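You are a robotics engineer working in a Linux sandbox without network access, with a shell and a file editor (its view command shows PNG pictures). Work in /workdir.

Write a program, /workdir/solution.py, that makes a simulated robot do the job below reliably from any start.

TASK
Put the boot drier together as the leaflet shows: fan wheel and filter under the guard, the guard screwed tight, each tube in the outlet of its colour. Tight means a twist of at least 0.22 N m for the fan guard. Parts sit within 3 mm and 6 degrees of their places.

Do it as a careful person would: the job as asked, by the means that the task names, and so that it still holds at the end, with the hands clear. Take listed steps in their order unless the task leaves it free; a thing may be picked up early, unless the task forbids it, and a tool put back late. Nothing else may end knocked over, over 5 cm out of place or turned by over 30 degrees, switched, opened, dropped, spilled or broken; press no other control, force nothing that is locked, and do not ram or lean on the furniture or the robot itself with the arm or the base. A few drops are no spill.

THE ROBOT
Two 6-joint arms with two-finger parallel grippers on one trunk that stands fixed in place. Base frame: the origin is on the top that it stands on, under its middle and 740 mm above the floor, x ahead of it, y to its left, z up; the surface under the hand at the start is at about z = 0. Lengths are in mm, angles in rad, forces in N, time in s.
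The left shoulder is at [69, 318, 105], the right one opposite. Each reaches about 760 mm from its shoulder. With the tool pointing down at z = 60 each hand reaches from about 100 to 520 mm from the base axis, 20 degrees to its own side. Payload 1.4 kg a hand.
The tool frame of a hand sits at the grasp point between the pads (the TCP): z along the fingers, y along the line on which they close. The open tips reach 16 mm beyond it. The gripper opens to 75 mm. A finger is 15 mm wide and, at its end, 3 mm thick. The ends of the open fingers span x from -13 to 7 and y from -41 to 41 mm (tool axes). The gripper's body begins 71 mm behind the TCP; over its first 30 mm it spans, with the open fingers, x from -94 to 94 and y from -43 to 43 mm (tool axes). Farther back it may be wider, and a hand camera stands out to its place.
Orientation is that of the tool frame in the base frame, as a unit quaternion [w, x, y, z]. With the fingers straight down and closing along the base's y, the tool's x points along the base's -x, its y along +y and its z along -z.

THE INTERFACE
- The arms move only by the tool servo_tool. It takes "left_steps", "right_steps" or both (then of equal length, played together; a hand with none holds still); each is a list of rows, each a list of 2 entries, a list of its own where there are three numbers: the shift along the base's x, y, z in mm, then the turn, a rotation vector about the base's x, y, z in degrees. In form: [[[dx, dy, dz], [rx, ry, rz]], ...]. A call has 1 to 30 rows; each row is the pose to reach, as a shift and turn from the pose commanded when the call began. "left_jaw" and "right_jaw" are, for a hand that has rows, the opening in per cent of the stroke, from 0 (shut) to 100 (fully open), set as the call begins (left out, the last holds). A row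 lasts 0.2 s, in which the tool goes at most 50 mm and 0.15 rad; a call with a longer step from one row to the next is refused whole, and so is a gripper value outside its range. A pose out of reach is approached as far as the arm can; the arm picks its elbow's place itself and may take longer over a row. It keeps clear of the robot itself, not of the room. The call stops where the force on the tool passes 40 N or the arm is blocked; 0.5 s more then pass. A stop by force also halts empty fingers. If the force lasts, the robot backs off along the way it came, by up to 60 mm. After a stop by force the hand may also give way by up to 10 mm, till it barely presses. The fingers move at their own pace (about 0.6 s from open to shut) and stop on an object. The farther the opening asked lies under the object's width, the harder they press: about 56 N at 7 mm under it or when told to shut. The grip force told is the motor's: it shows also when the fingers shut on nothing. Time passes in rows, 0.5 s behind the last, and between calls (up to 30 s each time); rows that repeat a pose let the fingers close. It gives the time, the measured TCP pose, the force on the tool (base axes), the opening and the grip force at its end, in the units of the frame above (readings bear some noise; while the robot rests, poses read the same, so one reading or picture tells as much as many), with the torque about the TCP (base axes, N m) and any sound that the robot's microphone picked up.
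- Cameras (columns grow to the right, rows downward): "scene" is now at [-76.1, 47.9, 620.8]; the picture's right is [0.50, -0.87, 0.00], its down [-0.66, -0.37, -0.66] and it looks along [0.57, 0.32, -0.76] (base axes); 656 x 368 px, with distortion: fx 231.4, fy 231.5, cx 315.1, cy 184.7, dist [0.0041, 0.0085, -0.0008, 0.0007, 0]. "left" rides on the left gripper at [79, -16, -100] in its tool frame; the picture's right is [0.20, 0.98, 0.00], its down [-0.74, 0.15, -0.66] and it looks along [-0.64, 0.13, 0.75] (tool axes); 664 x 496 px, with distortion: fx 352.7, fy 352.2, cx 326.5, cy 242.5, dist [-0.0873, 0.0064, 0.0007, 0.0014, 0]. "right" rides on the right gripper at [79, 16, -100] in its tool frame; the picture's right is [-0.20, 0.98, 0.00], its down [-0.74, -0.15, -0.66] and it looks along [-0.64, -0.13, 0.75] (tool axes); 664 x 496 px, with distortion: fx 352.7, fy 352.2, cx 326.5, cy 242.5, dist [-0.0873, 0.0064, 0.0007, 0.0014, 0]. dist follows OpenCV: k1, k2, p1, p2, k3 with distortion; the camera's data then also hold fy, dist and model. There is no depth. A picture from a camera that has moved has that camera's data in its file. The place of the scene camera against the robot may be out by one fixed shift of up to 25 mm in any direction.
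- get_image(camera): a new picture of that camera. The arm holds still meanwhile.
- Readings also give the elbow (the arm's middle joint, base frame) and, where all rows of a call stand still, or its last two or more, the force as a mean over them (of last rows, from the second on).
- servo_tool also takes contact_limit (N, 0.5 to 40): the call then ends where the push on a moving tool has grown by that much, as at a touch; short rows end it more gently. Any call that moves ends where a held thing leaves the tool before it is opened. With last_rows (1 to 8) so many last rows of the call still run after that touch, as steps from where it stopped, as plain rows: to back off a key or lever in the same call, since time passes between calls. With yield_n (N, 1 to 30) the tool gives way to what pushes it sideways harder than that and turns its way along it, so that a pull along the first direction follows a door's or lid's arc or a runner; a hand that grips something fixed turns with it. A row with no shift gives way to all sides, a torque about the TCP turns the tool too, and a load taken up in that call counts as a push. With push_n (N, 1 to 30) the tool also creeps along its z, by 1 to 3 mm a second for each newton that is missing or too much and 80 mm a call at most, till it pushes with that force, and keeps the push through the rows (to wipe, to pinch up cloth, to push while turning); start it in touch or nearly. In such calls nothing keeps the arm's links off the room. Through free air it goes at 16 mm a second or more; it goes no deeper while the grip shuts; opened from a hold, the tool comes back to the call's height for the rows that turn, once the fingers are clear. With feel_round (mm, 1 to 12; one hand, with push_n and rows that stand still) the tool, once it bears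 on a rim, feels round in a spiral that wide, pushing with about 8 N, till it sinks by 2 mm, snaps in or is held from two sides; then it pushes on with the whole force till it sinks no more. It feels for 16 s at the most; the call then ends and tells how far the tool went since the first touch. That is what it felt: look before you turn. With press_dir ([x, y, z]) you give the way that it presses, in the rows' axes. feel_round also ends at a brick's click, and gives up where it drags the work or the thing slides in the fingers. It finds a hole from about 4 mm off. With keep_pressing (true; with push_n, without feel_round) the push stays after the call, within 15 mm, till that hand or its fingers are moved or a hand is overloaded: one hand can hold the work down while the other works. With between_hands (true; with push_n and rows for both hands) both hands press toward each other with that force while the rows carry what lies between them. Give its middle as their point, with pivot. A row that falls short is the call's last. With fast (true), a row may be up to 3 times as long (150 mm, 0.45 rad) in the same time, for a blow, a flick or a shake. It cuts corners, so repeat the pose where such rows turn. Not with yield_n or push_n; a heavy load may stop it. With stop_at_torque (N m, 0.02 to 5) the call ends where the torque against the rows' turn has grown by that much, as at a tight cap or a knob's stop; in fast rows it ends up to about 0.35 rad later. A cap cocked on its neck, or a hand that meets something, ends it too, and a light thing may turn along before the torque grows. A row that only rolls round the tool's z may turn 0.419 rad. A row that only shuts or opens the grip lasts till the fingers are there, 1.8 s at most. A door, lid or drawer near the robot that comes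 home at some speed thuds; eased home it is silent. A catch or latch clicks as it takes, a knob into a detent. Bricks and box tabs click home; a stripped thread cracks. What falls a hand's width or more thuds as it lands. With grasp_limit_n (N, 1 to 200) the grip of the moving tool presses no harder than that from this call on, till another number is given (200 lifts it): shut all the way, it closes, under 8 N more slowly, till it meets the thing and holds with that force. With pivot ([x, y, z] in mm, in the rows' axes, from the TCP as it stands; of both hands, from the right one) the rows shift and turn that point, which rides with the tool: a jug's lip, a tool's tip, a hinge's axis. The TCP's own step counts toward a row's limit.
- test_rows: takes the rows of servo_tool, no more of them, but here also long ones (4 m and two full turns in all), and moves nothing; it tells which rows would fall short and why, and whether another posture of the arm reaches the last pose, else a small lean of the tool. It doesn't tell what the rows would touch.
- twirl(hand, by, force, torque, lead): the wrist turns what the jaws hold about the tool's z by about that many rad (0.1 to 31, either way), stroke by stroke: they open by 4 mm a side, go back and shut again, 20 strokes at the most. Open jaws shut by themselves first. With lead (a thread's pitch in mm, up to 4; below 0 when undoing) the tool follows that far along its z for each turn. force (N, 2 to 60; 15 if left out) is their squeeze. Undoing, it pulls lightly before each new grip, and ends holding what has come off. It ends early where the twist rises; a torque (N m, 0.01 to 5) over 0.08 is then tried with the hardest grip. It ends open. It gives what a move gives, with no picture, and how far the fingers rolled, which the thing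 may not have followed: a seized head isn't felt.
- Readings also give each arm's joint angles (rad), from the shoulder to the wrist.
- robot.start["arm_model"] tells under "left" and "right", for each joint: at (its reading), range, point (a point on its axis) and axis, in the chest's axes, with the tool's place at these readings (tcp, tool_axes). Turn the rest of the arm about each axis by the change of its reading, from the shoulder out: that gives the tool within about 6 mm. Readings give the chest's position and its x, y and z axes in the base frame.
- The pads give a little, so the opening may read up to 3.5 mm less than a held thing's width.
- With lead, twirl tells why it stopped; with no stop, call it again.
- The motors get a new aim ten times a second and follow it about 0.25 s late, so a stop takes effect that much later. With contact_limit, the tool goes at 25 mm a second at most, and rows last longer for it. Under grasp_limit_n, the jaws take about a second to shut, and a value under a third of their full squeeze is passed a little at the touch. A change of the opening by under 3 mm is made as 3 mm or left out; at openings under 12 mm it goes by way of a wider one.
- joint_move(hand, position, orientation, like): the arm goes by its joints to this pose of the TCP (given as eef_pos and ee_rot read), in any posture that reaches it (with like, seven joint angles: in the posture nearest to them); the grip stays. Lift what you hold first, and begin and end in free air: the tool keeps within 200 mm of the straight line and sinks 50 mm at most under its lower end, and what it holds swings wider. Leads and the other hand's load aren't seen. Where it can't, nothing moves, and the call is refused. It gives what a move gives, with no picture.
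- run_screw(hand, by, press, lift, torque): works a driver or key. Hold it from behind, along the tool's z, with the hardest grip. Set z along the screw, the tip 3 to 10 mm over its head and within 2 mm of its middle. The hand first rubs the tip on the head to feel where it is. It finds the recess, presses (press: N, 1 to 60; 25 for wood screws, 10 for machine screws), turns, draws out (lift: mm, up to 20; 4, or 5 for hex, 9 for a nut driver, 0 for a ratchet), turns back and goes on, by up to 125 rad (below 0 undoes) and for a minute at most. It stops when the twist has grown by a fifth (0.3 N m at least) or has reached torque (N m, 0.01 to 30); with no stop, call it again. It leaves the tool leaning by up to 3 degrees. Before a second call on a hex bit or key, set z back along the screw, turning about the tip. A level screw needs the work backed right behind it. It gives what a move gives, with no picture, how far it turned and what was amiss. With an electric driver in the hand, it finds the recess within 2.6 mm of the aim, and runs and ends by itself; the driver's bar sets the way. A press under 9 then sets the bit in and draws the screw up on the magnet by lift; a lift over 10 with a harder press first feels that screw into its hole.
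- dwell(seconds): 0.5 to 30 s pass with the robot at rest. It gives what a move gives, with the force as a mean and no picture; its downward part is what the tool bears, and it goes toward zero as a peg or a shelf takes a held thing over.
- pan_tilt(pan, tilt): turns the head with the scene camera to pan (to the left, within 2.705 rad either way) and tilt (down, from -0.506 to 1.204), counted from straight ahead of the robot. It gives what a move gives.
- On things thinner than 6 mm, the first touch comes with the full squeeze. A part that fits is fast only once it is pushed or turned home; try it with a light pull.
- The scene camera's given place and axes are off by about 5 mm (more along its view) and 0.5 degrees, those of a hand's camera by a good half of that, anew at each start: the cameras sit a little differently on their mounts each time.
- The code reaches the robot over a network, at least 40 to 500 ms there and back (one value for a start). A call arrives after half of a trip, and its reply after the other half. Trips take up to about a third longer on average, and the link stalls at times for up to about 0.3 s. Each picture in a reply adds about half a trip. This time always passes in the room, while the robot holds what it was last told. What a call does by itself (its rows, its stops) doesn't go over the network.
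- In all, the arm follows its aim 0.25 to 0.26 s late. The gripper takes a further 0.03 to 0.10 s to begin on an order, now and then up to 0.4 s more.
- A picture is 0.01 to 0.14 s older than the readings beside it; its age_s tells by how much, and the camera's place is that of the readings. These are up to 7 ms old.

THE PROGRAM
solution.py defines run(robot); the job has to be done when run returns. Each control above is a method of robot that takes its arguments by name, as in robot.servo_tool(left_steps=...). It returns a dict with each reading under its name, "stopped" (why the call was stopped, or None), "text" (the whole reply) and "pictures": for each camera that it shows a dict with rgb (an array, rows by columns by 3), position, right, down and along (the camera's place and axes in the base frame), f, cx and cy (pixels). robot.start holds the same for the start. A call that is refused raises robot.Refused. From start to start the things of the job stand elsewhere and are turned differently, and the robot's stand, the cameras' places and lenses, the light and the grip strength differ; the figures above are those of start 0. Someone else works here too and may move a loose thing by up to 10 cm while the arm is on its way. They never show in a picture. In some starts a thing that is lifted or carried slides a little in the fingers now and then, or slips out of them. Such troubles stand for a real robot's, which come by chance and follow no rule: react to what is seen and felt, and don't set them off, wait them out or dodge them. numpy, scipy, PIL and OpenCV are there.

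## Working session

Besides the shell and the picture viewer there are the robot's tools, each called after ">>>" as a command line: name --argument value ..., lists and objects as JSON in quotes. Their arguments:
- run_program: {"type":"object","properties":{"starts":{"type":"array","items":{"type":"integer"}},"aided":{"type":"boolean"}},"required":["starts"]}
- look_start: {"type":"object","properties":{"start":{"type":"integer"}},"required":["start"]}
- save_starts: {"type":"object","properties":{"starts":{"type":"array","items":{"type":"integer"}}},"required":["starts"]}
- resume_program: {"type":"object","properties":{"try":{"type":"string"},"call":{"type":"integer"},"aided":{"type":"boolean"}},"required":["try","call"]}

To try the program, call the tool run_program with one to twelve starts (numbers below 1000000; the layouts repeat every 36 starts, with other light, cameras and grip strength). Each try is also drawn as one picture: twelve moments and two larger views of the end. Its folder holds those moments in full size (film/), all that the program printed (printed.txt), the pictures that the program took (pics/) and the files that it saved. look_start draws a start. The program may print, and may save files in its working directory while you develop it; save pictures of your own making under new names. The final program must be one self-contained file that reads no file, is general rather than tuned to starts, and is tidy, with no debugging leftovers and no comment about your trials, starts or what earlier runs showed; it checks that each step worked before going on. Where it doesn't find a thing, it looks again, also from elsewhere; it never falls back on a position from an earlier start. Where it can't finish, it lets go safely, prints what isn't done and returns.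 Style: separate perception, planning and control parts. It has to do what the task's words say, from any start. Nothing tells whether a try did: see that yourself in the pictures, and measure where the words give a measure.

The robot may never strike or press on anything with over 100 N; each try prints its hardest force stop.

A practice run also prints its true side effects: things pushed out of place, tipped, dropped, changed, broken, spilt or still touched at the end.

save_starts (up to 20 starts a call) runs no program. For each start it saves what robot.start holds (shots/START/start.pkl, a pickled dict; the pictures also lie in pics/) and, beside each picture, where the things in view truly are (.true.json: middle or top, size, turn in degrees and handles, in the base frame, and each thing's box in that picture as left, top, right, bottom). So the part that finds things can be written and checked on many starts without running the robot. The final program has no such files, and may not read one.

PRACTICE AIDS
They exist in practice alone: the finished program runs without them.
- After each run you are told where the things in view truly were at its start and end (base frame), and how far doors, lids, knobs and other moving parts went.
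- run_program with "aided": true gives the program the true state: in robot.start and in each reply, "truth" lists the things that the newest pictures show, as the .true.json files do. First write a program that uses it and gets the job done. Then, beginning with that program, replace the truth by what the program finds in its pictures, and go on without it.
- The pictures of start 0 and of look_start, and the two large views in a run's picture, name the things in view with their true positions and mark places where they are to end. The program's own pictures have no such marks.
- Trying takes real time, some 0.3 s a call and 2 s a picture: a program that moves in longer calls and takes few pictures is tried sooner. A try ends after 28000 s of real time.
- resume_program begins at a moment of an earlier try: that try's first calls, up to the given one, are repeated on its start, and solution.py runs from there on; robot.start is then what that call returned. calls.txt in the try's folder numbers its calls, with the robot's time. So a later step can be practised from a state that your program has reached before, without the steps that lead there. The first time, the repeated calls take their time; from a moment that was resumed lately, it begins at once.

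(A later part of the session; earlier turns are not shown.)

View /workdir/pics/a.png

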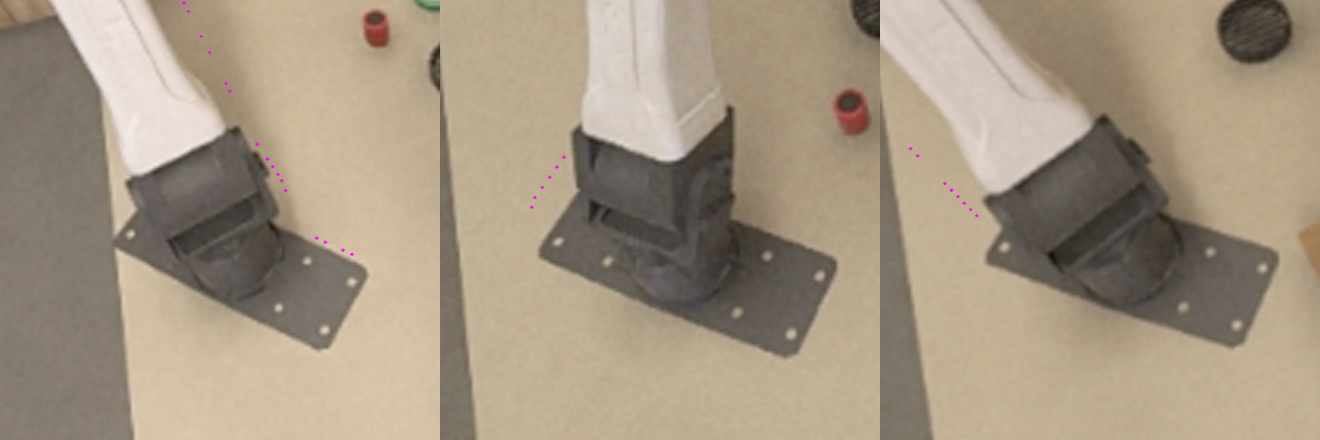

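```bash
cd /workdir && ls && wc -l src/*.py dev/*.py && cat build.py && cat src/10_geometry.py src/20_solids.py src/25_things.py
```

```text
build.py
dev
lst.py
mont.py
pics
runs
shots
solution.py
src
src_012
start0
   151 src/10_geometry.py
   179 src/20_solids.py
   123 src/25_things.py
    95 src/27_body.py
   186 src/30_view.py
   114 src/33_search.py
   251 src/35_track.py
   216 src/40_world.py
   294 src/50_plan.py
   107 src/60_control.py
   300 src/70_job.py
    19 dev/b0.py
   125 dev/ba.py
    34 dev/cal.py
    10 dev/cal2.py
    23 dev/cal3.py
    18 dev/cam.py
    22 dev/col.py
    24 dev/col2.py
    28 dev/cov.py
    10 dev/crop.py
    16 dev/dbg.py
    31 dev/e2.py
    25 dev/e3.py
   213 dev/e4.py
   117 dev/e5.py
     6 dev/ed.py
    23 dev/em.py
    46 dev/fing.py
    21 dev/g.py
    12 dev/gam.py
    75 dev/hook.py
     9 dev/kfit.py
    38 dev/kin.py
    16 dev/lib.py
    31 dev/mot.py
    19 dev/ov.py
    16 dev/pic.py
    29 dev/plan_t.py
    28 dev/prof.py
    23 dev/reach.py
    52 dev/replay.py
    20 dev/self.py
    33 dev/shp.py
    31 dev/sv.py
    15 dev/t.py
    16 dev/x1.py
    13 dev/x1a.py
    13 dev/x2.py
  3316 total
import glob,sys
src=''.join(open(f).read() for f in sorted(glob.glob('/workdir/src/[1-8]*.py')))
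if 'final' in sys.argv: src=''.join(l for l in src.splitlines(True) if '# DEV' not in l)
else:
    for f in sys.argv[1:]: src+='\n'+open(f).read()
    src+=open('/workdir/dev/hook.py').read()
compile(src,'solution.py','exec');open('/workdir/solution.py','w').write(src);print(len(src.splitlines()),'lines')
"""Assembles the boot drier: fan wheel, filter, guard, charcoal pots, tubes and nozzles.

Parts of this file: geometry, models, perception, planning, control, and the job itself.
Lengths are in mm and angles in rad; poses are 4 x 4 matrices.
"""
import functools
import itertools

import cv2
import numpy as np
from scipy.spatial import ConvexHull
from scipy.spatial.distance import cdist
from scipy.spatial.transform import Rotation

# ======================================================================================
# Geometry and arm kinematics
# ======================================================================================

DEG = np.pi / 180
UP = np.array([0.0, 0.0, 1.0])
HANDS = ("left", "right")
MIRROR = {"left": -1, "right": 1}
JOINT_LOW = np.array([-2.5, -1.53589, 0.03491, -1.53589, -1.53589, -2.05949])
JOINT_HIGH = np.array([2.5, 2.05949, 3.05433, 1.53589, 1.53589, 2.05949])
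JOINT_AXES = [2, 1, 1, 1, 0, 2]
WRIST_TO_TCP = np.array([44.0, 0.0, 166.3])


def rot_x(a):
    c, s = np.cos(a), np.sin(a)
    return np.array([[1, 0, 0], [0, c, -s], [0, s, c]])


def rot_y(a):
    c, s = np.cos(a), np.sin(a)
    return np.array([[c, 0, s], [0, 1, 0], [-s, 0, c]])


def rot_z(a):
    c, s = np.cos(a), np.sin(a)
    return np.array([[c, -s, 0], [s, c, 0], [0, 0, 1]])


def rot_of(vector):
    return cv2.Rodrigues(np.array(vector, float))[0]


def rotvec(rot):
    return Rotation.from_matrix(rot).as_rotvec()


def pose(rot=None, at=(0, 0, 0)):
    out = np.eye(4)
    out[:3, 3] = at
    if rot is not None:
        out[:3, :3] = rot
    return out


def inverse(frame):
    return pose(frame[:3, :3].T, -frame[:3, :3].T @ frame[:3, 3])


def apply(frame, points):
    return np.asarray(points, float) @ frame[:3, :3].T + frame[:3, 3]


def local(frame, points):
    return (np.asarray(points, float) - frame[:3, 3]) @ frame[:3, :3]


def shifted(frame, by):
    return pose(frame[:3, :3], frame[:3, 3] + by)


def nudged(frame, step):
    """The frame after a small shift and a turn about its own origin."""
    return pose(rot_of(step[3:]) @ frame[:3, :3], frame[:3, 3] + step[:3])


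def difference(frame, origin):
    """The step that nudges origin into frame."""
    return np.r_[frame[:3, 3] - origin[:3, 3], rotvec(frame[:3, :3] @ origin[:3, :3].T)]


def unit(v):
    return v / np.maximum(np.linalg.norm(v, axis=-1, keepdims=True), 1e-9)


def length(v):
    return float(np.linalg.norm(v))


def turn_between(a, b):
    """The least rotation that takes direction a to direction b."""
    axis = np.cross(a, b)
    return rot_of(unit(axis) * np.arctan2(length(axis), a @ b))


def lean(frame):
    """The angle between a frame's z axis and the vertical."""
    return float(np.arccos(np.clip(frame[2, 2], -1, 1)))


def tool_rotation(heading, tilt):
    """Fingers closing level, pointing down and tipped by tilt toward the heading."""
    return rot_z(heading) @ rot_y(np.pi - tilt)


def arm_foot(hand):
    return np.array([60.0, -300.0 * MIRROR[hand], 105.0])


def bearing(hand, point):
    way = point[:2] - arm_foot(hand)[:2]
    return float(np.arctan2(way[1], way[0]))


def link_frames(hand, q):
    """The frames of the six links and of the tool."""
    frames = [pose(rot_z(q[0]), arm_foot(hand))]
    for rot, at in ((rot_y(q[1]), (20, 0, 0)), (rot_y(q[2]), (0, 0, 264)),
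                    (rot_y(q[3]), (-60, 0, 245)), (rot_x(q[4]), (0, 0, 74)),
                    (rot_z(q[5]), (0, 0, 0)), (None, WRIST_TO_TCP)):
        frames.append(frames[-1] @ pose(rot, at))
    return frames


def forward(hand, q):
    return link_frames(hand, q)[-1]


def solve_joints(hand, tool):
    """The joint angles for a tool pose regardless of their limits, or None if it is too far."""
    wrist = apply(tool, -WRIST_TO_TCP) - arm_foot(hand)
    swing = np.arctan2(wrist[1], wrist[0])
    m = rot_z(-swing) @ tool[:3, :3]
    pitch = (np.arctan2(m[0, 2], m[2, 2]) + 1.2) % (2 * np.pi) - 1.2
    out = np.hypot(wrist[0], wrist[1]) - 20 - 74 * np.sin(pitch)
    up = wrist[2] - 74 * np.cos(pitch)
    upper, fore = 264.0, np.hypot(60, 245)
    cosine = (out * out + up * up - upper * upper - fore * fore) / (2 * upper * fore)
    if abs(cosine) > 1:
        return None
    bend = np.arccos(cosine)
    shoulder = np.arctan2(out, up) - np.arctan2(fore * np.sin(bend), upper + fore * cosine)
    elbow = bend + np.arctan2(60, 245)
    return np.array([swing, shoulder, elbow, pitch - shoulder - elbow,
                     np.arcsin(np.clip(-m[1, 2], -1, 1)), np.arctan2(m[1, 0], m[1, 1])])


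# ======================================================================================
# Models: solids, the things of the job, and the robot's own body
# ======================================================================================


class Round:
    """A solid of revolution about z, given by its counter-clockwise section in (r, z).

    marks are circles (r, z) at which the colour changes; plain lists the faces of the
    section that do not have the solid's colour.
    """

    CELL = 0.25

    def __init__(self, section, colour=None, marks=(), plain=()):
        self.section = np.array(section, float)
        self.colour, self.marks = colour, marks
        self.sides = np.roll(self.section, -1, 0) - self.section
        self.normals = unit(self.sides[:, ::-1] * [1, -1])
        self.radius, self.high = self.section.max(0)
        self.low = self.section[:, 1].min()
        self.middle = UP * (self.low + self.high) / 2
        self.extent = np.hypot(self.radius, (self.high - self.low) / 2)
        self.corners = np.vstack([compass(np.arange(10) * np.pi / 5) * r + UP * z
                                  for r, z in self.section if r > 0])
        self._table = self._distance_table()
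        self.skin, self.skin_normals, faces = self._skin()
        self.painted = ~np.isin(faces, plain)

    def _distance_table(self):
        grid = np.stack(np.meshgrid(np.arange(0, self.radius + 1, self.CELL),
                                    np.arange(self.low - 1, self.high + 1, self.CELL),
                                    indexing="ij"), -1)
        nearest = np.full(grid.shape[:2], np.inf)
        inside = np.zeros(grid.shape[:2], bool)
        for start, side in zip(self.section, self.sides):
            if start[0] == 0 and side[0] == 0:
                continue
            away = grid - start
            along = np.clip(away @ side / (side @ side), 0, 1)
            nearest = np.minimum(nearest, np.linalg.norm(away - along[..., None] * side, axis=-1))
            if side[1]:
                share = (away[..., 1] + 1e-4) / side[1]
                inside ^= (share >= 0) & (share < 1) & (away[..., 0] < share * side[0])
        return np.where(inside, -nearest, nearest)

    def _skin(self, spacing=4.5):
        points, normals, faces = [], [], []
        for face, (start, side, normal) in enumerate(zip(self.section, self.sides, self.normals)):
            for r, z in start + spread(length(side), spacing)[:, None] * side:
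                if r > 0:
                    out = compass(2 * np.pi * spread(2 * np.pi * r, spacing))
                    points.append(out * r + UP * z)
                    normals.append(out * normal[0] + UP * normal[1])
                    faces += [face] * len(out)
        return np.vstack(points), np.vstack(normals), faces

    def distance(self, points):
        """The signed distance of points from the surface."""
        r, z = np.hypot(points[..., 0], points[..., 1]), points[..., 2]
        near_r, near_z = np.minimum(r, self.radius), np.clip(z, self.low, self.high)
        inner = self._table[np.rint(near_r / self.CELL).astype(int),
                            np.rint((near_z - self.low + 1) / self.CELL).astype(int)]
        outer = np.hypot(r - near_r, z - near_z)
        return np.where(outer > 0, np.hypot(outer, np.maximum(inner, 0)), inner)

    def hides(self, points, eye):
        """Which points the solid hides from the eye."""
        way = unit(eye - points)
        along = ((self.middle - points) * way).sum(1)
        half = np.sqrt(np.maximum(self.extent ** 2 + along ** 2
                                  - ((self.middle - points) ** 2).sum(1), 0))
        start, end = np.maximum(along - half, 0), along + half
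        hidden = end > start
        steps = np.linspace(start[hidden], end[hidden], int(self.extent * 1.5), axis=1)
        on_ray = points[hidden, None] + way[hidden, None] * steps[..., None]
        hidden[hidden] = (self.distance(on_ray) < -0.3).any(1)
        return hidden

    def outline(self, eye, spacing):
        """Points and tangents of the contours and colour marks as seen from the eye."""
        points, tangents = [np.empty((0, 3))], [np.empty((0, 3))]
        before = np.roll(self.normals, 1, 0)
        circles = [(corner, (a, b)) for corner, a, b in zip(self.section, before, self.normals)
                   if corner[0] > 0 and a[0] * b[1] > a[1] * b[0]]
        for (r, z), faces in circles + [(mark, None) for mark in self.marks]:
            out = compass(2 * np.pi * spread(2 * np.pi * r, min(spacing, r / 2)))
            ring = out * r + UP * z
            keep = slice(None)
            if faces:
                a, b = (((out * n[0] + UP * n[1]) * (eye - ring)).sum(1) for n in faces)
                keep = a * b < 0
            points.append(ring[keep])
            tangents.append(out[keep][:, [1, 0, 2]] * [-1, 1, 0])
        eye_r, eye_angle = max(np.hypot(eye[0], eye[1]), 1e-6), np.arctan2(eye[1], eye[0])
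        for start, side, normal in zip(self.section, self.sides, self.normals):
            if normal[0] > 0.05 and length(side) > spacing / 2:
                r, z = (start + spread(length(side), spacing)[:, None] * side).T
                cosine = (r - normal[1] * (eye[2] - z) / normal[0]) / eye_r
                keep = abs(cosine) < 1
                for sign in (-1, 1):
                    out = compass(eye_angle + sign * np.arccos(cosine[keep]))
                    points.append(out * r[keep, None] + UP * z[keep, None])
                    tangents.append(unit(out * side[0] + UP * side[1]))
        return np.vstack(points), np.vstack(tangents)


class Convex:
    """The convex hull of some corners; with front, only the face toward it has the colour."""

    def __init__(self, corners, colour=None, spacing=12.0, front=None):
        self.corners, self.colour = np.array(corners, float), colour
        hull = ConvexHull(self.corners)
        self.planes = np.unique(hull.equations.round(5), axis=0)
        self.middle = (self.corners.min(0) + self.corners.max(0)) / 2
        self.extent = np.linalg.norm(self.corners - self.middle, axis=1).max()
        self.edges = []
        for face, neighbours in enumerate(hull.neighbors):
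            for corner, other in enumerate(neighbours):
                a, b = hull.equations[[face, other], :3]
                if other > face and a @ b < 0.9999:
                    self.edges.append((*self.corners[np.delete(hull.simplices[face], corner)], a, b))
        self.skin, self.skin_normals = self._skin(hull, spacing)
        self.painted = self.skin_normals @ front > 0.7 if front else np.ones(len(self.skin), bool)
        rims = [a + spread(length(b - a), spacing)[:, None] * (b - a) for a, b, _, _ in self.edges]
        self.cloud = np.vstack([self.skin, self.corners, *rims])

    def _skin(self, hull, spacing):
        points, normals = [], []
        for (a, b, c), plane in zip(self.corners[hull.simplices], hull.equations):
            u, v = np.meshgrid(spread(length(b - a), spacing), spread(length(c - a), spacing))
            keep = u + v <= 1
            points.append(a + u[keep, None] * (b - a) + v[keep, None] * (c - a))
            normals.append(np.tile(plane[:3], (keep.sum(), 1)))
        return np.vstack(points), np.vstack(normals)

    def distance(self, points):
        """The signed distance of points from the surface; too small near edges."""
        return (points @ self.planes[:, :3].T + self.planes[:, 3]).max(-1)

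    def hides(self, points, eye):
        """Which points the solid hides from the eye."""
        height = points @ self.planes[:, :3].T + self.planes[:, 3] + 0.3
        rate = (eye - points) @ self.planes[:, :3].T + 1e-9
        crossing = -height / rate
        return (np.where(rate < 0, crossing, 0).max(1).clip(0)
                < np.where(rate > 0, crossing, 1).min(1).clip(max=1))

    def outline(self, eye, spacing):
        """Points and tangents of the contour as seen from the eye."""
        points, tangents = [np.empty((0, 3))], [np.empty((0, 3))]
        for a, b, one, other in self.edges:
            if (one @ (eye - a)) * (other @ (eye - a)) < 0:
                shares = spread(length(b - a), spacing)
                points.append(a + shares[:, None] * (b - a))
                tangents.append(np.tile(unit(b - a), (len(shares), 1)))
        return np.vstack(points), np.vstack(tangents)


def spread(total, spacing):
    """Even shares between 0 and 1 that lie about spacing apart on a stretch of total."""
    count = max(1, int(round(total / spacing)))
    return (np.arange(count) + 0.5) / count


def compass(angles):
    return np.stack([np.cos(angles), np.sin(angles), np.zeros_like(angles)], -1)


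def box_corners(xs, ys, zs, bevel=0.0):
    corners = np.array(list(itertools.product(xs, ys, zs)), float)
    inward = np.sign(corners.mean(0) - corners) * bevel
    return np.vstack([corners + inward * (1 - axis) for axis in np.eye(3)]) if bevel else corners


def sleeve(inner, outer, low, high, colour=None):
    return Round([(inner, low), (outer, low), (outer, high), (inner, high)], colour)


class Kind:
    """A kind of thing: its solids, each with its offset, and how it can be held.

    grips lists, the best first: the height of the grip on the axis, the width there, and how
    far beyond the TCP the pads take it. tilts is the range of the fingers' angle to the axis.
    """

    def __init__(self, name, solids, grips=(), tilts=(-20, 90), tracked=True):
        self.name, self.grips, self.tilts, self.tracked = name, grips, tilts, tracked
        pairs = [solid if isinstance(solid, tuple) else (solid, (0, 0)) for solid in solids]
        self.pieces = [(solid, np.array([*at, 0.0])) for solid, at in pairs]
        self.colour = self.pieces[0][0].colour
        self.skin = np.vstack([solid.skin + at for solid, at in self.pieces])
        self.height = self.skin[:, 2].max()
        self.radius = np.hypot(self.skin[:, 0], self.skin[:, 1]).max()
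        self.extent = np.hypot(self.radius, self.height / 2)

    def rests(self):
        """The poses in which a round part can lie still on a level surface."""
        corners = np.vstack([solid.corners for solid, _ in self.pieces])
        half = np.c_[np.hypot(corners[:, 0], corners[:, 1]), corners[:, 2]]
        hull = ConvexHull(np.vstack([half, half * [-1, 1]]).round(2))
        rests = []
        for (a, b), (r, z, offset) in zip(hull.points[hull.simplices], hull.equations):
            share = ([0, self.skin[:, 2].mean()] - a) @ (b - a) / length(b - a) ** 2
            if r > -1e-6 and 0 < share < 1 and length(b - a) > 6:
                rests.append(pose(rot_y(np.pi - np.arctan2(r, z)), -offset * UP))
        return rests


class Thing:
    """A thing in the room with its estimated pose; the origin is the middle of its foot."""

    def __init__(self, kind, frame, carrier=None):
        self.kind, self.frame, self.carrier = kind, frame, carrier

    @property
    def foot(self):
        return self.frame[:3, 3]

    @property
    def axis(self):
        return self.frame[:3, 2]

    @property
    def middle(self):
        return self.foot + self.axis * self.kind.height / 2

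    def nudge(self, step):
        self.frame = nudged(self.frame, step)

    def pieces(self, frame=None):
        frame = self.frame if frame is None else frame
        return [(solid, frame @ pose(at=at)) for solid, at in self.kind.pieces]


def fan_blades():
    blade = box_corners((6, 21.5), (-5.1, 5.1), (-0.7, 0.7)) @ rot_x(42 * DEG).T + UP * 5.3
    return [Convex(blade @ rot_z(k * np.pi / 3).T, "orange", 4.0) for k in range(6)]


DECK = 45.0
THREAD_LEAD, GUARD_LOOSE, GUARD_TIGHT = 2.0 / (2 * np.pi), 67.3, 61.5
WELL_AT, WELL_TOP, SHAFT_TOP = (0.0, 0.9), 70.0, 62.0
SOCKETS_AT, SOCKET_TOP = ((-108.2, -32.6), (108.2, -32.6)), 54.4
BOOT_OUTLETS_AT = ((-77.5, 27.0), (77.5, 27.0))
GLOVE_OUTLETS_AT, OUTLET_TOP = ((-140.8, 27.0), (140.8, 27.0)), 65.5

BASE = Kind("blower base", [
    Convex(box_corners((-169.6, 169.6), (-59.5, 59.5), (0, DECK), 2.3), "dark"),
    (sleeve(24.0, 26.4, DECK, WELL_TOP), WELL_AT),
    (Round([(0, DECK), (2.2, DECK), (2.2, SHAFT_TOP), (0, SHAFT_TOP)]), WELL_AT),
    *[(sleeve(12.4, 15.4, DECK, SOCKET_TOP), at) for at in SOCKETS_AT],
    *[(sleeve(15.6, 19.05, DECK, OUTLET_TOP, "blue"), at) for at in BOOT_OUTLETS_AT],
    *[(sleeve(15.6, 19.05, DECK, OUTLET_TOP, "yellow"), at) for at in GLOVE_OUTLETS_AT]])
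WHEEL = Kind("fan wheel", [
    Round([(3.2, 0), (7, 0), (7, 20), (3.2, 20)], "orange", [(3.2, 20)], [3]), *fan_blades()],
    [(16.5, 14, 11)], (10, 30))
FILTER = Kind("air filter", [
    Round([(0, 0), (22.6, 0), (22.6, 4), (26, 4), (26, 11.4), (25.4, 12), (19, 12), (0, 12)],
          "green", [(19.05, 12.2)], [0, 6])],
    [(9.5, 52, 11.5)], (-10, 20))
GUARD = Kind("fan guard", [
    Round([(26.8, 0), (29.9, 0), (29.9, 15.5), (29.1, 18.5), (0, 18.5), (0, 16), (26.8, 16)],
          "dark", [(26.8, 18.6)])],
    [(11.5, 60, 7)], (0, 0))
POT = Kind("charcoal pot", [
    Round([(0, 0), (11, 0), (12, 1), (12, 29), (11, 30), (9, 30), (0, 30)], "red", [(9, 30)], [5])],
    [(22, 24, 6)], (-20, 60))
BOOT_TUBE = Kind("boot tube", [sleeve(12.1, 14.9, 0, 100, "blue")],
                 [(65, 29.8, 4), (78, 29.8, 5), (90, 29.8, 8)])
GLOVE_TUBE = Kind("glove tube", [sleeve(12.1, 14.9, 0, 70, "yellow")],
                  [(50, 29.8, 4), (62, 29.8, 8)])
BOOT_NOZZLE = Kind("boot nozzle", [
    Round([(0, 0), (11.6, 0), (11.6, 16), (16.1, 16), (16.1, 28), (24, 36.2), (24, 50), (17.2, 58.9),
           (7.6, 61.8), (0, 61.8)], "white", [(24.2, z) for z in (40, 42, 45, 47)], [0, 2, 3, 4, 5])],
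    [(44, 48, 6)])
GLOVE_NOZZLE = Kind("glove nozzle", [
    Round([(0, 0), (11.6, 0), (11.6, 16), (16.1, 16), (15.8, 31), (7, 67.8), (3.9, 71), (0, 71)],
          "grey", [(16.2, z) for z in (20, 22, 25, 27)], [0, 2, 3])],
    [(27, 32, 8), (36, 32, 7), (46, 28, 7)])
TUBE_BOARD = Kind("tube board", [
    Convex(box_corners((-65, 65), (-70, 70), (0, 10)), "wood"),
    *[(Round([(0, 10), (11, 10), (11, 21), (0, 21)]), at)
      for at in itertools.product((-35, 35), (-40, 40))]], tracked=False)
NOZZLE_HOLDER = Kind("nozzle holder", [Convex(box_corners((-65, 65), (-70, 70), (0, 22)), "wood")],
                     tracked=False)
LEAFLET = Kind("leaflet", [
    Convex([(x, y, z) for x in (-210, 210) for y, z in ((-96, 0), (-92, 0), (44, 265), (48, 265))],
           "print", 30.0, front=(0, -1, 0)),
    Convex([(x, y, z) for x in (-150, 150) for y, z in ((-92, 0), (96, 0), (20, 210))], spacing=60.0)],
    tracked=False)


def rack_places(glove_kind, boot_kind, height):
    return [(kind, np.array([x, y, height]))
            for kind, y in ((glove_kind, -40), (boot_kind, 40)) for x in (-35, 35)]


RACKED = {TUBE_BOARD: rack_places(GLOVE_TUBE, BOOT_TUBE, 10.0),
          NOZZLE_HOLDER: rack_places(GLOVE_NOZZLE, BOOT_NOZZLE, 6.0)}
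```

```bash
cd /workdir && cat src/27_body.py src/30_view.py src/33_search.py
```

```text
FINGERTIP = [(6.2, 0, 14.8), (6.2, 2.7, 14.8), (-6.3, 0, 14.8), (-6.3, 3, 14.8),
             (6.2, 1.2, -18), (6.2, 8.8, -18), (-35, 1.3, -18), (-35, 13.2, -18)]
FINGER_ROOT = [*FINGERTIP[4:], (7, 6, -73), (7, 21, -73), (7, 19, -56), (-94, 6, -73),
               (-94, 38, -73), (-94, 38, -58), (-72, 3, -50), (-72, 29, -50)]
SIDES = (-1, 1)
FINGERTIPS = [Convex(np.array(FINGERTIP) * [1, side, 1], spacing=5.0) for side in SIDES]
FINGER_ROOTS = [Convex(np.array(FINGER_ROOT) * [1, side, 1]) for side in SIDES]
PALM = Convex(box_corners((-96, 7), (-52, 52), (-101, -71)), spacing=14.0)
WRIST = Convex([(-44, 0, z) + 30 * out for z in (-205, -101)
                for out in compass(np.arange(8) * np.pi / 4)], spacing=20.0)
STALK = Convex(box_corners((-15, 80), (-22, 22), (-130, -116)), spacing=20.0)
CAMERA_RADIUS, CAMERA_BEHIND_LENS = 21.0, 25.0
CAMERA_BODY = Convex(unit(box_corners(SIDES, SIDES, SIDES, 0.6)) * CAMERA_RADIUS
                     - UP * CAMERA_BEHIND_LENS, spacing=20.0)
LINKS = [Convex(box_corners(*spans, 12), spacing=30.0) for spans in (
    ((-42, 55), (-45, 45), (-105, 35)), ((-36, 36), (-45, 45), (-30, 300)),
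    ((-92, 32), (-45, 45), (-32, 277)), ((-34, 65), (-36, 36), (-30, 105)))]
PLATES = {hand: Convex(box_corners((-36, 36), (-100, 100), (-105, -95)) + arm_foot(hand), spacing=100.0)
          for hand in HANDS}
MOUNTINGS = [Convex(box_corners((-100, 5), (-50, 50), (-20, 70), 20), spacing=100.0),
             Convex(box_corners((-120, -30), (-30, 30), (0, 450)), spacing=100.0), *PLATES.values()]


def finger_pieces(solids, tool, width):
    return [(solid, tool @ pose(at=(0, side * width / 2, 0))) for solid, side in zip(solids, SIDES)]


def gripper_pieces(tool, width):
    return ([(PALM, tool)] + finger_pieces(FINGERTIPS, tool, width)
            + finger_pieces(FINGER_ROOTS, tool, width))


def hand_pieces(tool, width, mount):
    return gripper_pieces(tool, width) + [(WRIST, tool), (STALK, tool), (CAMERA_BODY, tool @ mount)]


def link_pieces(hand, q):
    return list(zip(LINKS, link_frames(hand, q)))


class ArmModel:
    """Where a hand truly is at given joint readings.

    Its errors: joint offsets, sag under gravity, the seats of the gripper and of the arm's
    foot, and what is left over near the posture of the last picture.
    """

    MASSES = np.array([0, 1.47, 0.98, 0.47, 0.4, 0.75])
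    MASS_CENTRES = np.array([(0, 0, 0, 1), (0, 0, 130, 1), (-54, 0, 120, 1), (0, 0, 55, 1),
                             (0, 0, 10, 1), (0, 0, 80, 1)], float)
    LEFTOVER = slice(24, 30)
    SPREAD = np.concatenate([np.full(6, 1.5 * DEG), np.array([0, 0.15, 0.15, 0.7, 0.7, 0]) * DEG,
                             np.repeat([1.5, 0.4 * DEG], 3), np.repeat([3.0, 1.5 * DEG], 3),
                             np.repeat([0.9, 0.25 * DEG], 3)])

    def __init__(self, hand, told_mount):
        self.hand, self.told_mount, self.mount = hand, told_mount, told_mount
        self.errors = np.zeros(len(self.SPREAD))
        self.last_posture = np.zeros(6)

    def nudge(self, step):
        self.errors += step

    def _gravity_torques(self, q):
        frames = np.array(link_frames(self.hand, q)[:6])
        moments = np.einsum("kij,kj->ki", frames, self.MASS_CENTRES)[:, :2] * self.MASSES[:, None]
        beyond = np.triu(np.ones((6, 6)))
        lever = beyond @ moments - (beyond @ self.MASSES)[:, None] * frames[:, :2, 3]
        axes = frames[range(6), :2, JOINT_AXES]
        return 9.81e-3 * (lever[:, 0] * axes[:, 1] - lever[:, 1] * axes[:, 0])

    def tool(self, q, errors=None):
        offsets, sag, seat, foot, leftover = (self.errors if errors is None else errors).reshape(5, 6)
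        tool = forward(self.hand, q + offsets + sag * self._gravity_torques(q))
        tool = shifted(tool @ pose(rot_of(seat[3:]), seat[:3]), -arm_foot(self.hand))
        return nudged(pose(rot_of(foot[3:]), arm_foot(self.hand) + foot[:3]) @ tool, leftover)

    def camera(self, q):
        return self.tool(q) @ self.mount

    def camera_slopes(self, q):
        """How the camera's pose changes with each error."""
        camera = self.camera(q)
        return np.column_stack([difference(self.tool(q, self.errors + step) @ self.mount, camera)
                                for step in 1e-4 * np.eye(len(self.errors))]) / 1e-4

    def joints(self, tool, rounds=3):
        """The joint readings at which the hand truly has this pose, or None if it is too far."""
        q = solve_joints(self.hand, shifted(tool, -15 * unit(tool[:3, 3] - arm_foot(self.hand))))
        for _ in range(rounds):
            if q is not None:
                q = solve_joints(self.hand, forward(self.hand, q) @ inverse(self.tool(q)) @ tool)
        return q


# ======================================================================================
# Perception: pictures
# ======================================================================================


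# Colours are told by log(red / green), log(blue / green) and log(green), each less the table's.
HUES = {"red": (6, 24, 0.3), "orange": (-36, 20, 0.45), "yellow": (-80, 17, 0.42),
        "green": (-162, 35, 0.2), "blue": (132, 26, 0.42)}
SHADES = {"dark": ((-0.06, 0.12), 0.24, -9.0, -0.5), "grey": ((-0.09, 0.21), 0.15, -0.7, 0.15),
          "white": ((-0.07, 0.15), 0.13, 0.03, 9.0), "wood": ((0.17, -0.25), 0.17, -1.2, 0.1),
          "print": ((-0.07, 0.21), 0.165, -2.0, 9.0)}


def ramp(value, soft):
    return np.clip(0.5 + value / soft, 0, 1)


class View:
    """One picture with its lens; frame is the camera's estimated pose.

    In a shaded view, things may lie in the hand's shadow.
    """

    def __init__(self, picture, shaded=False):
        self.rgb, self.shaded = picture["rgb"], shaded
        self.focal = np.array([picture["f"], picture.get("fy", picture["f"])])
        self.centre = np.array([picture["cx"], picture["cy"]])
        self.distortion = np.array(picture.get("dist", np.zeros(5)), float)
        u, _, v = np.linalg.svd(np.column_stack([picture[k] for k in ("right", "down", "along")]))
        self.told = self.frame = pose(u @ v, picture["position"])
        self.size = np.array(self.rgb.shape[1::-1])
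        self.covered = np.zeros(self.rgb.shape[:2], np.uint8)
        self.smooth = cv2.GaussianBlur(self.rgb.astype(np.float32), (0, 0), 0.7)
        self.linear = cv2.GaussianBlur(128 * (self.rgb / np.float32(128)) ** 2.2, (0, 0), 0.7)
        self.table_colour = np.array([140.0, 125.0, 97.0])
        self._likeness = {}

    def project(self, points, frame=None):
        p = local(self.frame if frame is None else frame, points)
        depth = np.maximum(p[..., 2], 1.0)
        x, y = p[..., 0] / depth, p[..., 1] / depth
        rr = np.minimum(x * x + y * y, 3.0)
        k1, k2, p1, p2, k3 = self.distortion
        gain = 1 + rr * (k1 + rr * (k2 + rr * k3)) + 2 * np.clip(p1 * y + p2 * x, -0.1, 0.1)
        return np.stack([x * gain + p2 * rr, y * gain + p1 * rr], -1) * self.focal + self.centre

    def on_level(self, pixels, height, frame=None):
        """Where the rays through the pixels meet a level plane."""
        frame = self.frame if frame is None else frame
        lens = np.array([[self.focal[0], 0, self.centre[0]], [0, self.focal[1], self.centre[1]],
                         [0, 0, 1]])
        flat = cv2.undistortPoints(np.array(pixels, float).reshape(-1, 1, 2), lens, self.distortion)
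        rays = np.c_[flat[:, 0], np.ones(len(flat))] @ frame[:3, :3].T
        return frame[:3, 3] + rays * (height - frame[2, 3]) / rays[:, 2:].clip(max=-1e-3)

    def cover(self, corners, margin):
        """Marks the hull of some points as taken, so that nothing is sought there."""
        pixels = self.project(corners).clip(-5000, 5000).astype(np.int32)
        hull = cv2.convexHull(pixels)
        cv2.fillConvexPoly(self.covered, hull, 1)
        cv2.polylines(self.covered, [hull], True, 1, 2 * margin + 1)

    def cover_things(self, things):
        for thing in things:
            for solid, frame in thing.pieces():
                self.cover(apply(frame, solid.corners), 1)

    def shows(self, pixels):
        inside = ((pixels > 3) & (pixels < self.size - 4)).all(-1)
        at = np.where(inside[..., None], pixels + 0.5, 0).astype(int)
        return inside & (self.covered[at[..., 1], at[..., 0]] == 0)

    def balance(self, table_pixels):
        """Takes the table's colour from those of the pixels that can be table."""
        pixels = table_pixels[self.shows(table_pixels)]
        if len(pixels) < 30:
            return
        colours = sample(self.smooth, pixels[None])[0] + 1
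        red, blue = np.log(colours[:, [0, 2]] / colours[:, 1:2]).T
        beige = (abs(red - 0.12) < 0.14) & (abs(blue + 0.26) < 0.15) & (colours[:, 1] > 70)
        if beige.sum() >= 30:
            self.table_colour = np.median(colours[beige], 0)
            self._likeness = {}

    def likeness(self, colour):
        """For each pixel, from 0 to 1, how well it has the named colour."""
        if colour not in self._likeness:
            logs = np.log((self.smooth + 8) / (self.table_colour + 8).astype(np.float32))
            red, blue, light = logs[..., 0] - logs[..., 1], logs[..., 2] - logs[..., 1], logs[..., 1]
            if colour in HUES:
                hue, width, least = HUES[colour]
                off = abs((np.degrees(np.arctan2(blue, red)) - hue + 180) % 360 - 180)
                like = ramp(width - off, 12) * ramp(np.hypot(red, blue) - least, 0.2)
            else:
                tint, width, low, high = SHADES[colour]
                if self.shaded and colour in ("grey", "white"):
                    width, low = width + 0.08, low - 0.6
                like = (ramp(width - np.hypot(red - tint[0], blue - tint[1]), 0.08)
                        * ramp(np.minimum(light - low, high - light), 0.2))
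            if colour == "print":
                inked = (cv2.morphologyEx(light, cv2.MORPH_BLACKHAT, np.ones((7, 7))) > 0.15) * like
                like = like * ramp(cv2.blur(inked, (41, 41)) - 0.03, 0.03)
            self._likeness[colour] = like.astype(np.float32)
        return self._likeness[colour]

    def gradients(self):
        """The products xx, xy and yy of the relative colour gradients."""
        level = 8 * (cv2.blur(self.smooth.mean(2), (7, 7)) + 40)[..., None]
        gx, gy = (cv2.Sobel(self.smooth, cv2.CV_32F, *order) / level for order in ((1, 0), (0, 1)))
        return np.dstack([(gx * gx).sum(2), (gx * gy).sum(2), (gy * gy).sum(2)])

    def edginess(self, pixels, normals):
        """From 0 to 1, how clearly an edge with that normal runs through each pixel."""
        xx, xy, yy = np.moveaxis(sample(self.gradients, pixels), -1, 0)
        across = xx * normals[..., 0] ** 2 + 2 * xy * normals.prod(-1) + yy * normals[..., 1] ** 2
        clear = np.sqrt(np.maximum(across - 5 * (xx + yy - across), 0))
        return clear / (clear + 0.06)

    def edges_near(self, pixels, normals, reach):
        """The offset along each normal of the likeliest edge, and its contrast."""
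        steps = np.arange(-reach - 1, reach + 1.01, 0.5)
        line = pixels[:, None] + normals[:, None] * steps[:, None]
        across = normals[:, None, ::-1] * [-1.2, 1.2]
        colours = sum(sample(self.linear, line + k * across) for k in (-1, 0, 1)) / 3
        slope = np.linalg.norm(colours[:, 2:] - colours[:, :-2], axis=2)
        before, here, after, steps = slope[:, :-2], slope[:, 1:-1], slope[:, 2:], steps[2:-2]
        contrast = (here >= np.maximum(before, after)) * here / (2.9 * colours[:, 2:-2].mean(2) + 20)
        merit = np.sqrt(contrast) * np.exp(-0.5 * (steps / reach) ** 2)
        best = np.arange(len(pixels)), merit.argmax(1)
        bend = np.minimum(before[best] - 2 * here[best] + after[best], -1e-9)
        offset = steps[best[1]] + 0.25 * (before[best] - after[best]) / bend
        return offset * (merit[best] > 0), contrast[best]


def merged(views):
    """Of views from one place the first, with each pixel from where it is farthest from cover."""
    view = views[0]
    room = [cv2.distanceTransform(1 - other.covered, cv2.DIST_L2, 3).clip(max=25) for other in views]
    for k, other in enumerate(views):
        taken = np.argmax(room, axis=0) == k
        view.smooth[taken], view.linear[taken] = other.smooth[taken], other.linear[taken]
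        view.covered &= other.covered
    return view


def sample(image, pixels):
    """The image at a two-dimensional array of pixels."""
    return cv2.remap(image, pixels.astype(np.float32), None, cv2.INTER_LINEAR,
                     borderMode=cv2.BORDER_REPLICATE)


def unhidden(points, eye, pieces):
    """Which points no solid hides from the eye."""
    free = np.ones(len(points), bool)
    way = unit(points - eye)
    for solid, frame in pieces:
        middle = apply(frame, solid.middle) - eye
        near = free & (middle @ middle - (way @ middle) ** 2 < solid.extent ** 2)
        if near.any():
            free[near] = ~solid.hides(local(frame, points[near]), local(frame, eye))
    return free


class Outline:
    """The visible contour of some solids in a view: points, pixels and picture normals."""

    def __init__(self, view, camera, pieces, blockers):
        eye = camera[:3, 3]
        points, tangents = [], []
        for solid, frame in pieces:
            own_eye = local(frame, eye)
            spacing = max(3 * length(own_eye - solid.middle) / view.focal[0], solid.extent / 30)
            p, t = solid.outline(own_eye, min(spacing, solid.extent / 6))
            points.append(apply(frame, p))
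            tangents.append(t @ frame[:3, :3].T)
        points, tangents = np.vstack(points), np.vstack(tangents)
        pixels = view.project(points, camera)
        keep = view.shows(pixels)
        keep[keep] = unhidden(points[keep], eye, blockers)
        self.share = keep.mean()
        self.points, self.pixels = points[keep], pixels[keep]
        along = unit(view.project(self.points + 0.1 * tangents[keep], camera) - self.pixels)
        self.normals = along[:, ::-1] * [-1, 1]



# ======================================================================================
# Perception: finding things anywhere in a picture
# ======================================================================================


class Patch:
    """A body of one colour: points just under its skin, and the corners of its hull."""

    BEARINGS = compass(np.arange(12) * np.pi / 6)[:, :2]

    def __init__(self, pieces):
        skin = np.vstack([np.c_[solid.skin + at, solid.skin_normals][solid.painted]
                          for solid, at in pieces])
        skin = np.random.default_rng(0).permutation(skin)[:120]
        corners = np.vstack([solid.corners + at for solid, at in pieces])
        self.colour = pieces[0][0].colour
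        self.points, self.normals = skin[:, :3] - skin[:, 3:], skin[:, 3:]
        self.hull = corners[ConvexHull(corners).vertices]
        self.middle = (self.points.min(0) + self.points.max(0)) / 2

    def presence(self, view, frames, count=None):
        """How well the colour shows where the body would be; hidden parts count a little."""
        eyes = ((view.frame[:3, 3] - frames[:, None, :3, 3]) @ frames[:, :3, :3])[:, 0]
        facing = np.maximum(unit(eyes - self.middle) @ self.normals[:count].T, 0)
        pixels = view.project(placed(frames, self.points[:count]))
        like = np.where(view.shows(pixels), sample(view.likeness(self.colour), pixels), 0.2)
        return (like * facing).sum(1) / (facing.sum(1) + 0.1)

    def overspill(self, view, frames):
        """How well the colour shows just outside the body."""
        pixels = view.project(placed(frames, self.hull))
        outermost = (pixels @ self.BEARINGS.T).argmax(1)
        corners = np.take_along_axis(pixels, outermost[..., None], 1) + 2 * self.BEARINGS
        corners += 0.04 * (corners - corners.mean(1, keepdims=True))
        sides = np.roll(corners, 1, 1) - corners
        ring = np.hstack([corners + share * sides for share in spread(4, 1)])
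        weight = np.tile(np.linalg.norm(sides, axis=2), 4)
        like = view.shows(ring) * sample(view.likeness(self.colour), ring)
        return (like * weight).sum(1) / weight.sum(1)


class Pattern:
    """The patches of colour by which a kind of thing, with what it carries, is recognised."""

    def __init__(self, kind, cargo=()):
        self.kind = kind
        if kind is BASE:
            self.patches = [Patch([piece]) for piece in kind.pieces if piece[0].colour]
        else:
            self.patches = [Patch([piece for piece in kind.pieces if piece[0].colour])]
            self.patches += [Patch([(item.pieces[0][0], at)]) for item, at in cargo]

    def merit(self, view, frames):
        return np.mean([patch.presence(view, frames) - patch.overspill(view, frames)
                        for patch in self.patches], axis=0)

    def search(self, view, rests, near, within, count=3):
        """The likeliest poses as (merit, frame); each is one of the rests, shifted level."""
        frames = self._seeds(view, np.array(rests))
        frames = frames[np.linalg.norm(frames[:, :2, 3] - near[:2], axis=1) < within]
        if not len(frames):
            return []
        frames = thinned(frames, 30000)
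        rough = sum(patch.presence(view, frames, 24) for patch in self.patches)
        frames = frames[np.argsort(-rough)[:2500]]
        frames = frames[np.argsort(-self.merit(view, frames))]
        found = []
        while len(frames) and len(found) < count:
            found.append(self._climb(view, frames[0]))
            middles = placed(frames, self.patches[0].middle[None])[:, 0]
            frames = frames[np.linalg.norm(middles - middles[0], axis=1) > 25]
        return sorted(found, key=lambda find: -find[0])

    def _seeds(self, view, rests):
        """Poses that put one of the patches on a blob of its colour."""
        cell, seeds = max(4.0, self.kind.radius / 12), [np.empty((0, 4, 4))]
        for patch in self.patches[1:] or self.patches:
            blobs = np.uint8((view.likeness(patch.colour) > 0.5) & (view.covered == 0))
            for contour in cv2.findContours(blobs, cv2.RETR_EXTERNAL, cv2.CHAIN_APPROX_SIMPLE)[0]:
                cv2.fillPoly(blobs, [cv2.convexHull(contour) if patch.colour in HUES else contour], 1)
            if blobs.any():
                middles = placed(rests, patch.middle[None])[:, 0]
                spots = view.on_level(thinned(np.argwhere(blobs)[:, ::-1], 20000), middles[0, 2])[:, :2]
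                spots = np.unique(np.rint(spots[abs(spots).max(1) < 1200] / cell), axis=0) * cell
                frames = np.tile(rests, (len(spots), 1, 1, 1))
                frames[..., :2, 3] += spots[:, None] - middles[:, :2]
                seeds.append(frames.reshape(-1, 4, 4))
        return np.vstack(seeds)

    def _climb(self, view, frame):
        moves = np.array(list(itertools.product((0, -1, 1), repeat=3)))
        step = max(4.0, self.kind.radius / 12)
        while step > 0.9:
            middle = apply(frame, self.patches[0].middle)
            frames = np.array([pose(rot_z(turn / self.kind.extent), middle + (x, y, 0))
                               @ shifted(frame, -middle) for x, y, turn in moves * step])
            merits = self.merit(view, frames)
            frame = frames[merits.argmax()]
            if merits.max() < merits[0] + 1e-3:
                step /= 2
        return float(merits.max()), frame


def turned(frame, degrees=range(0, 360, 10)):
    """The frame turned about the vertical by each of some angles."""
    return [pose(rot_z(angle * DEG)) @ frame for angle in degrees]


def placed(frames, points):
    """The same points in each of many frames."""
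    return points @ frames[:, :3, :3].transpose(0, 2, 1) + frames[:, None, :3, 3]
```

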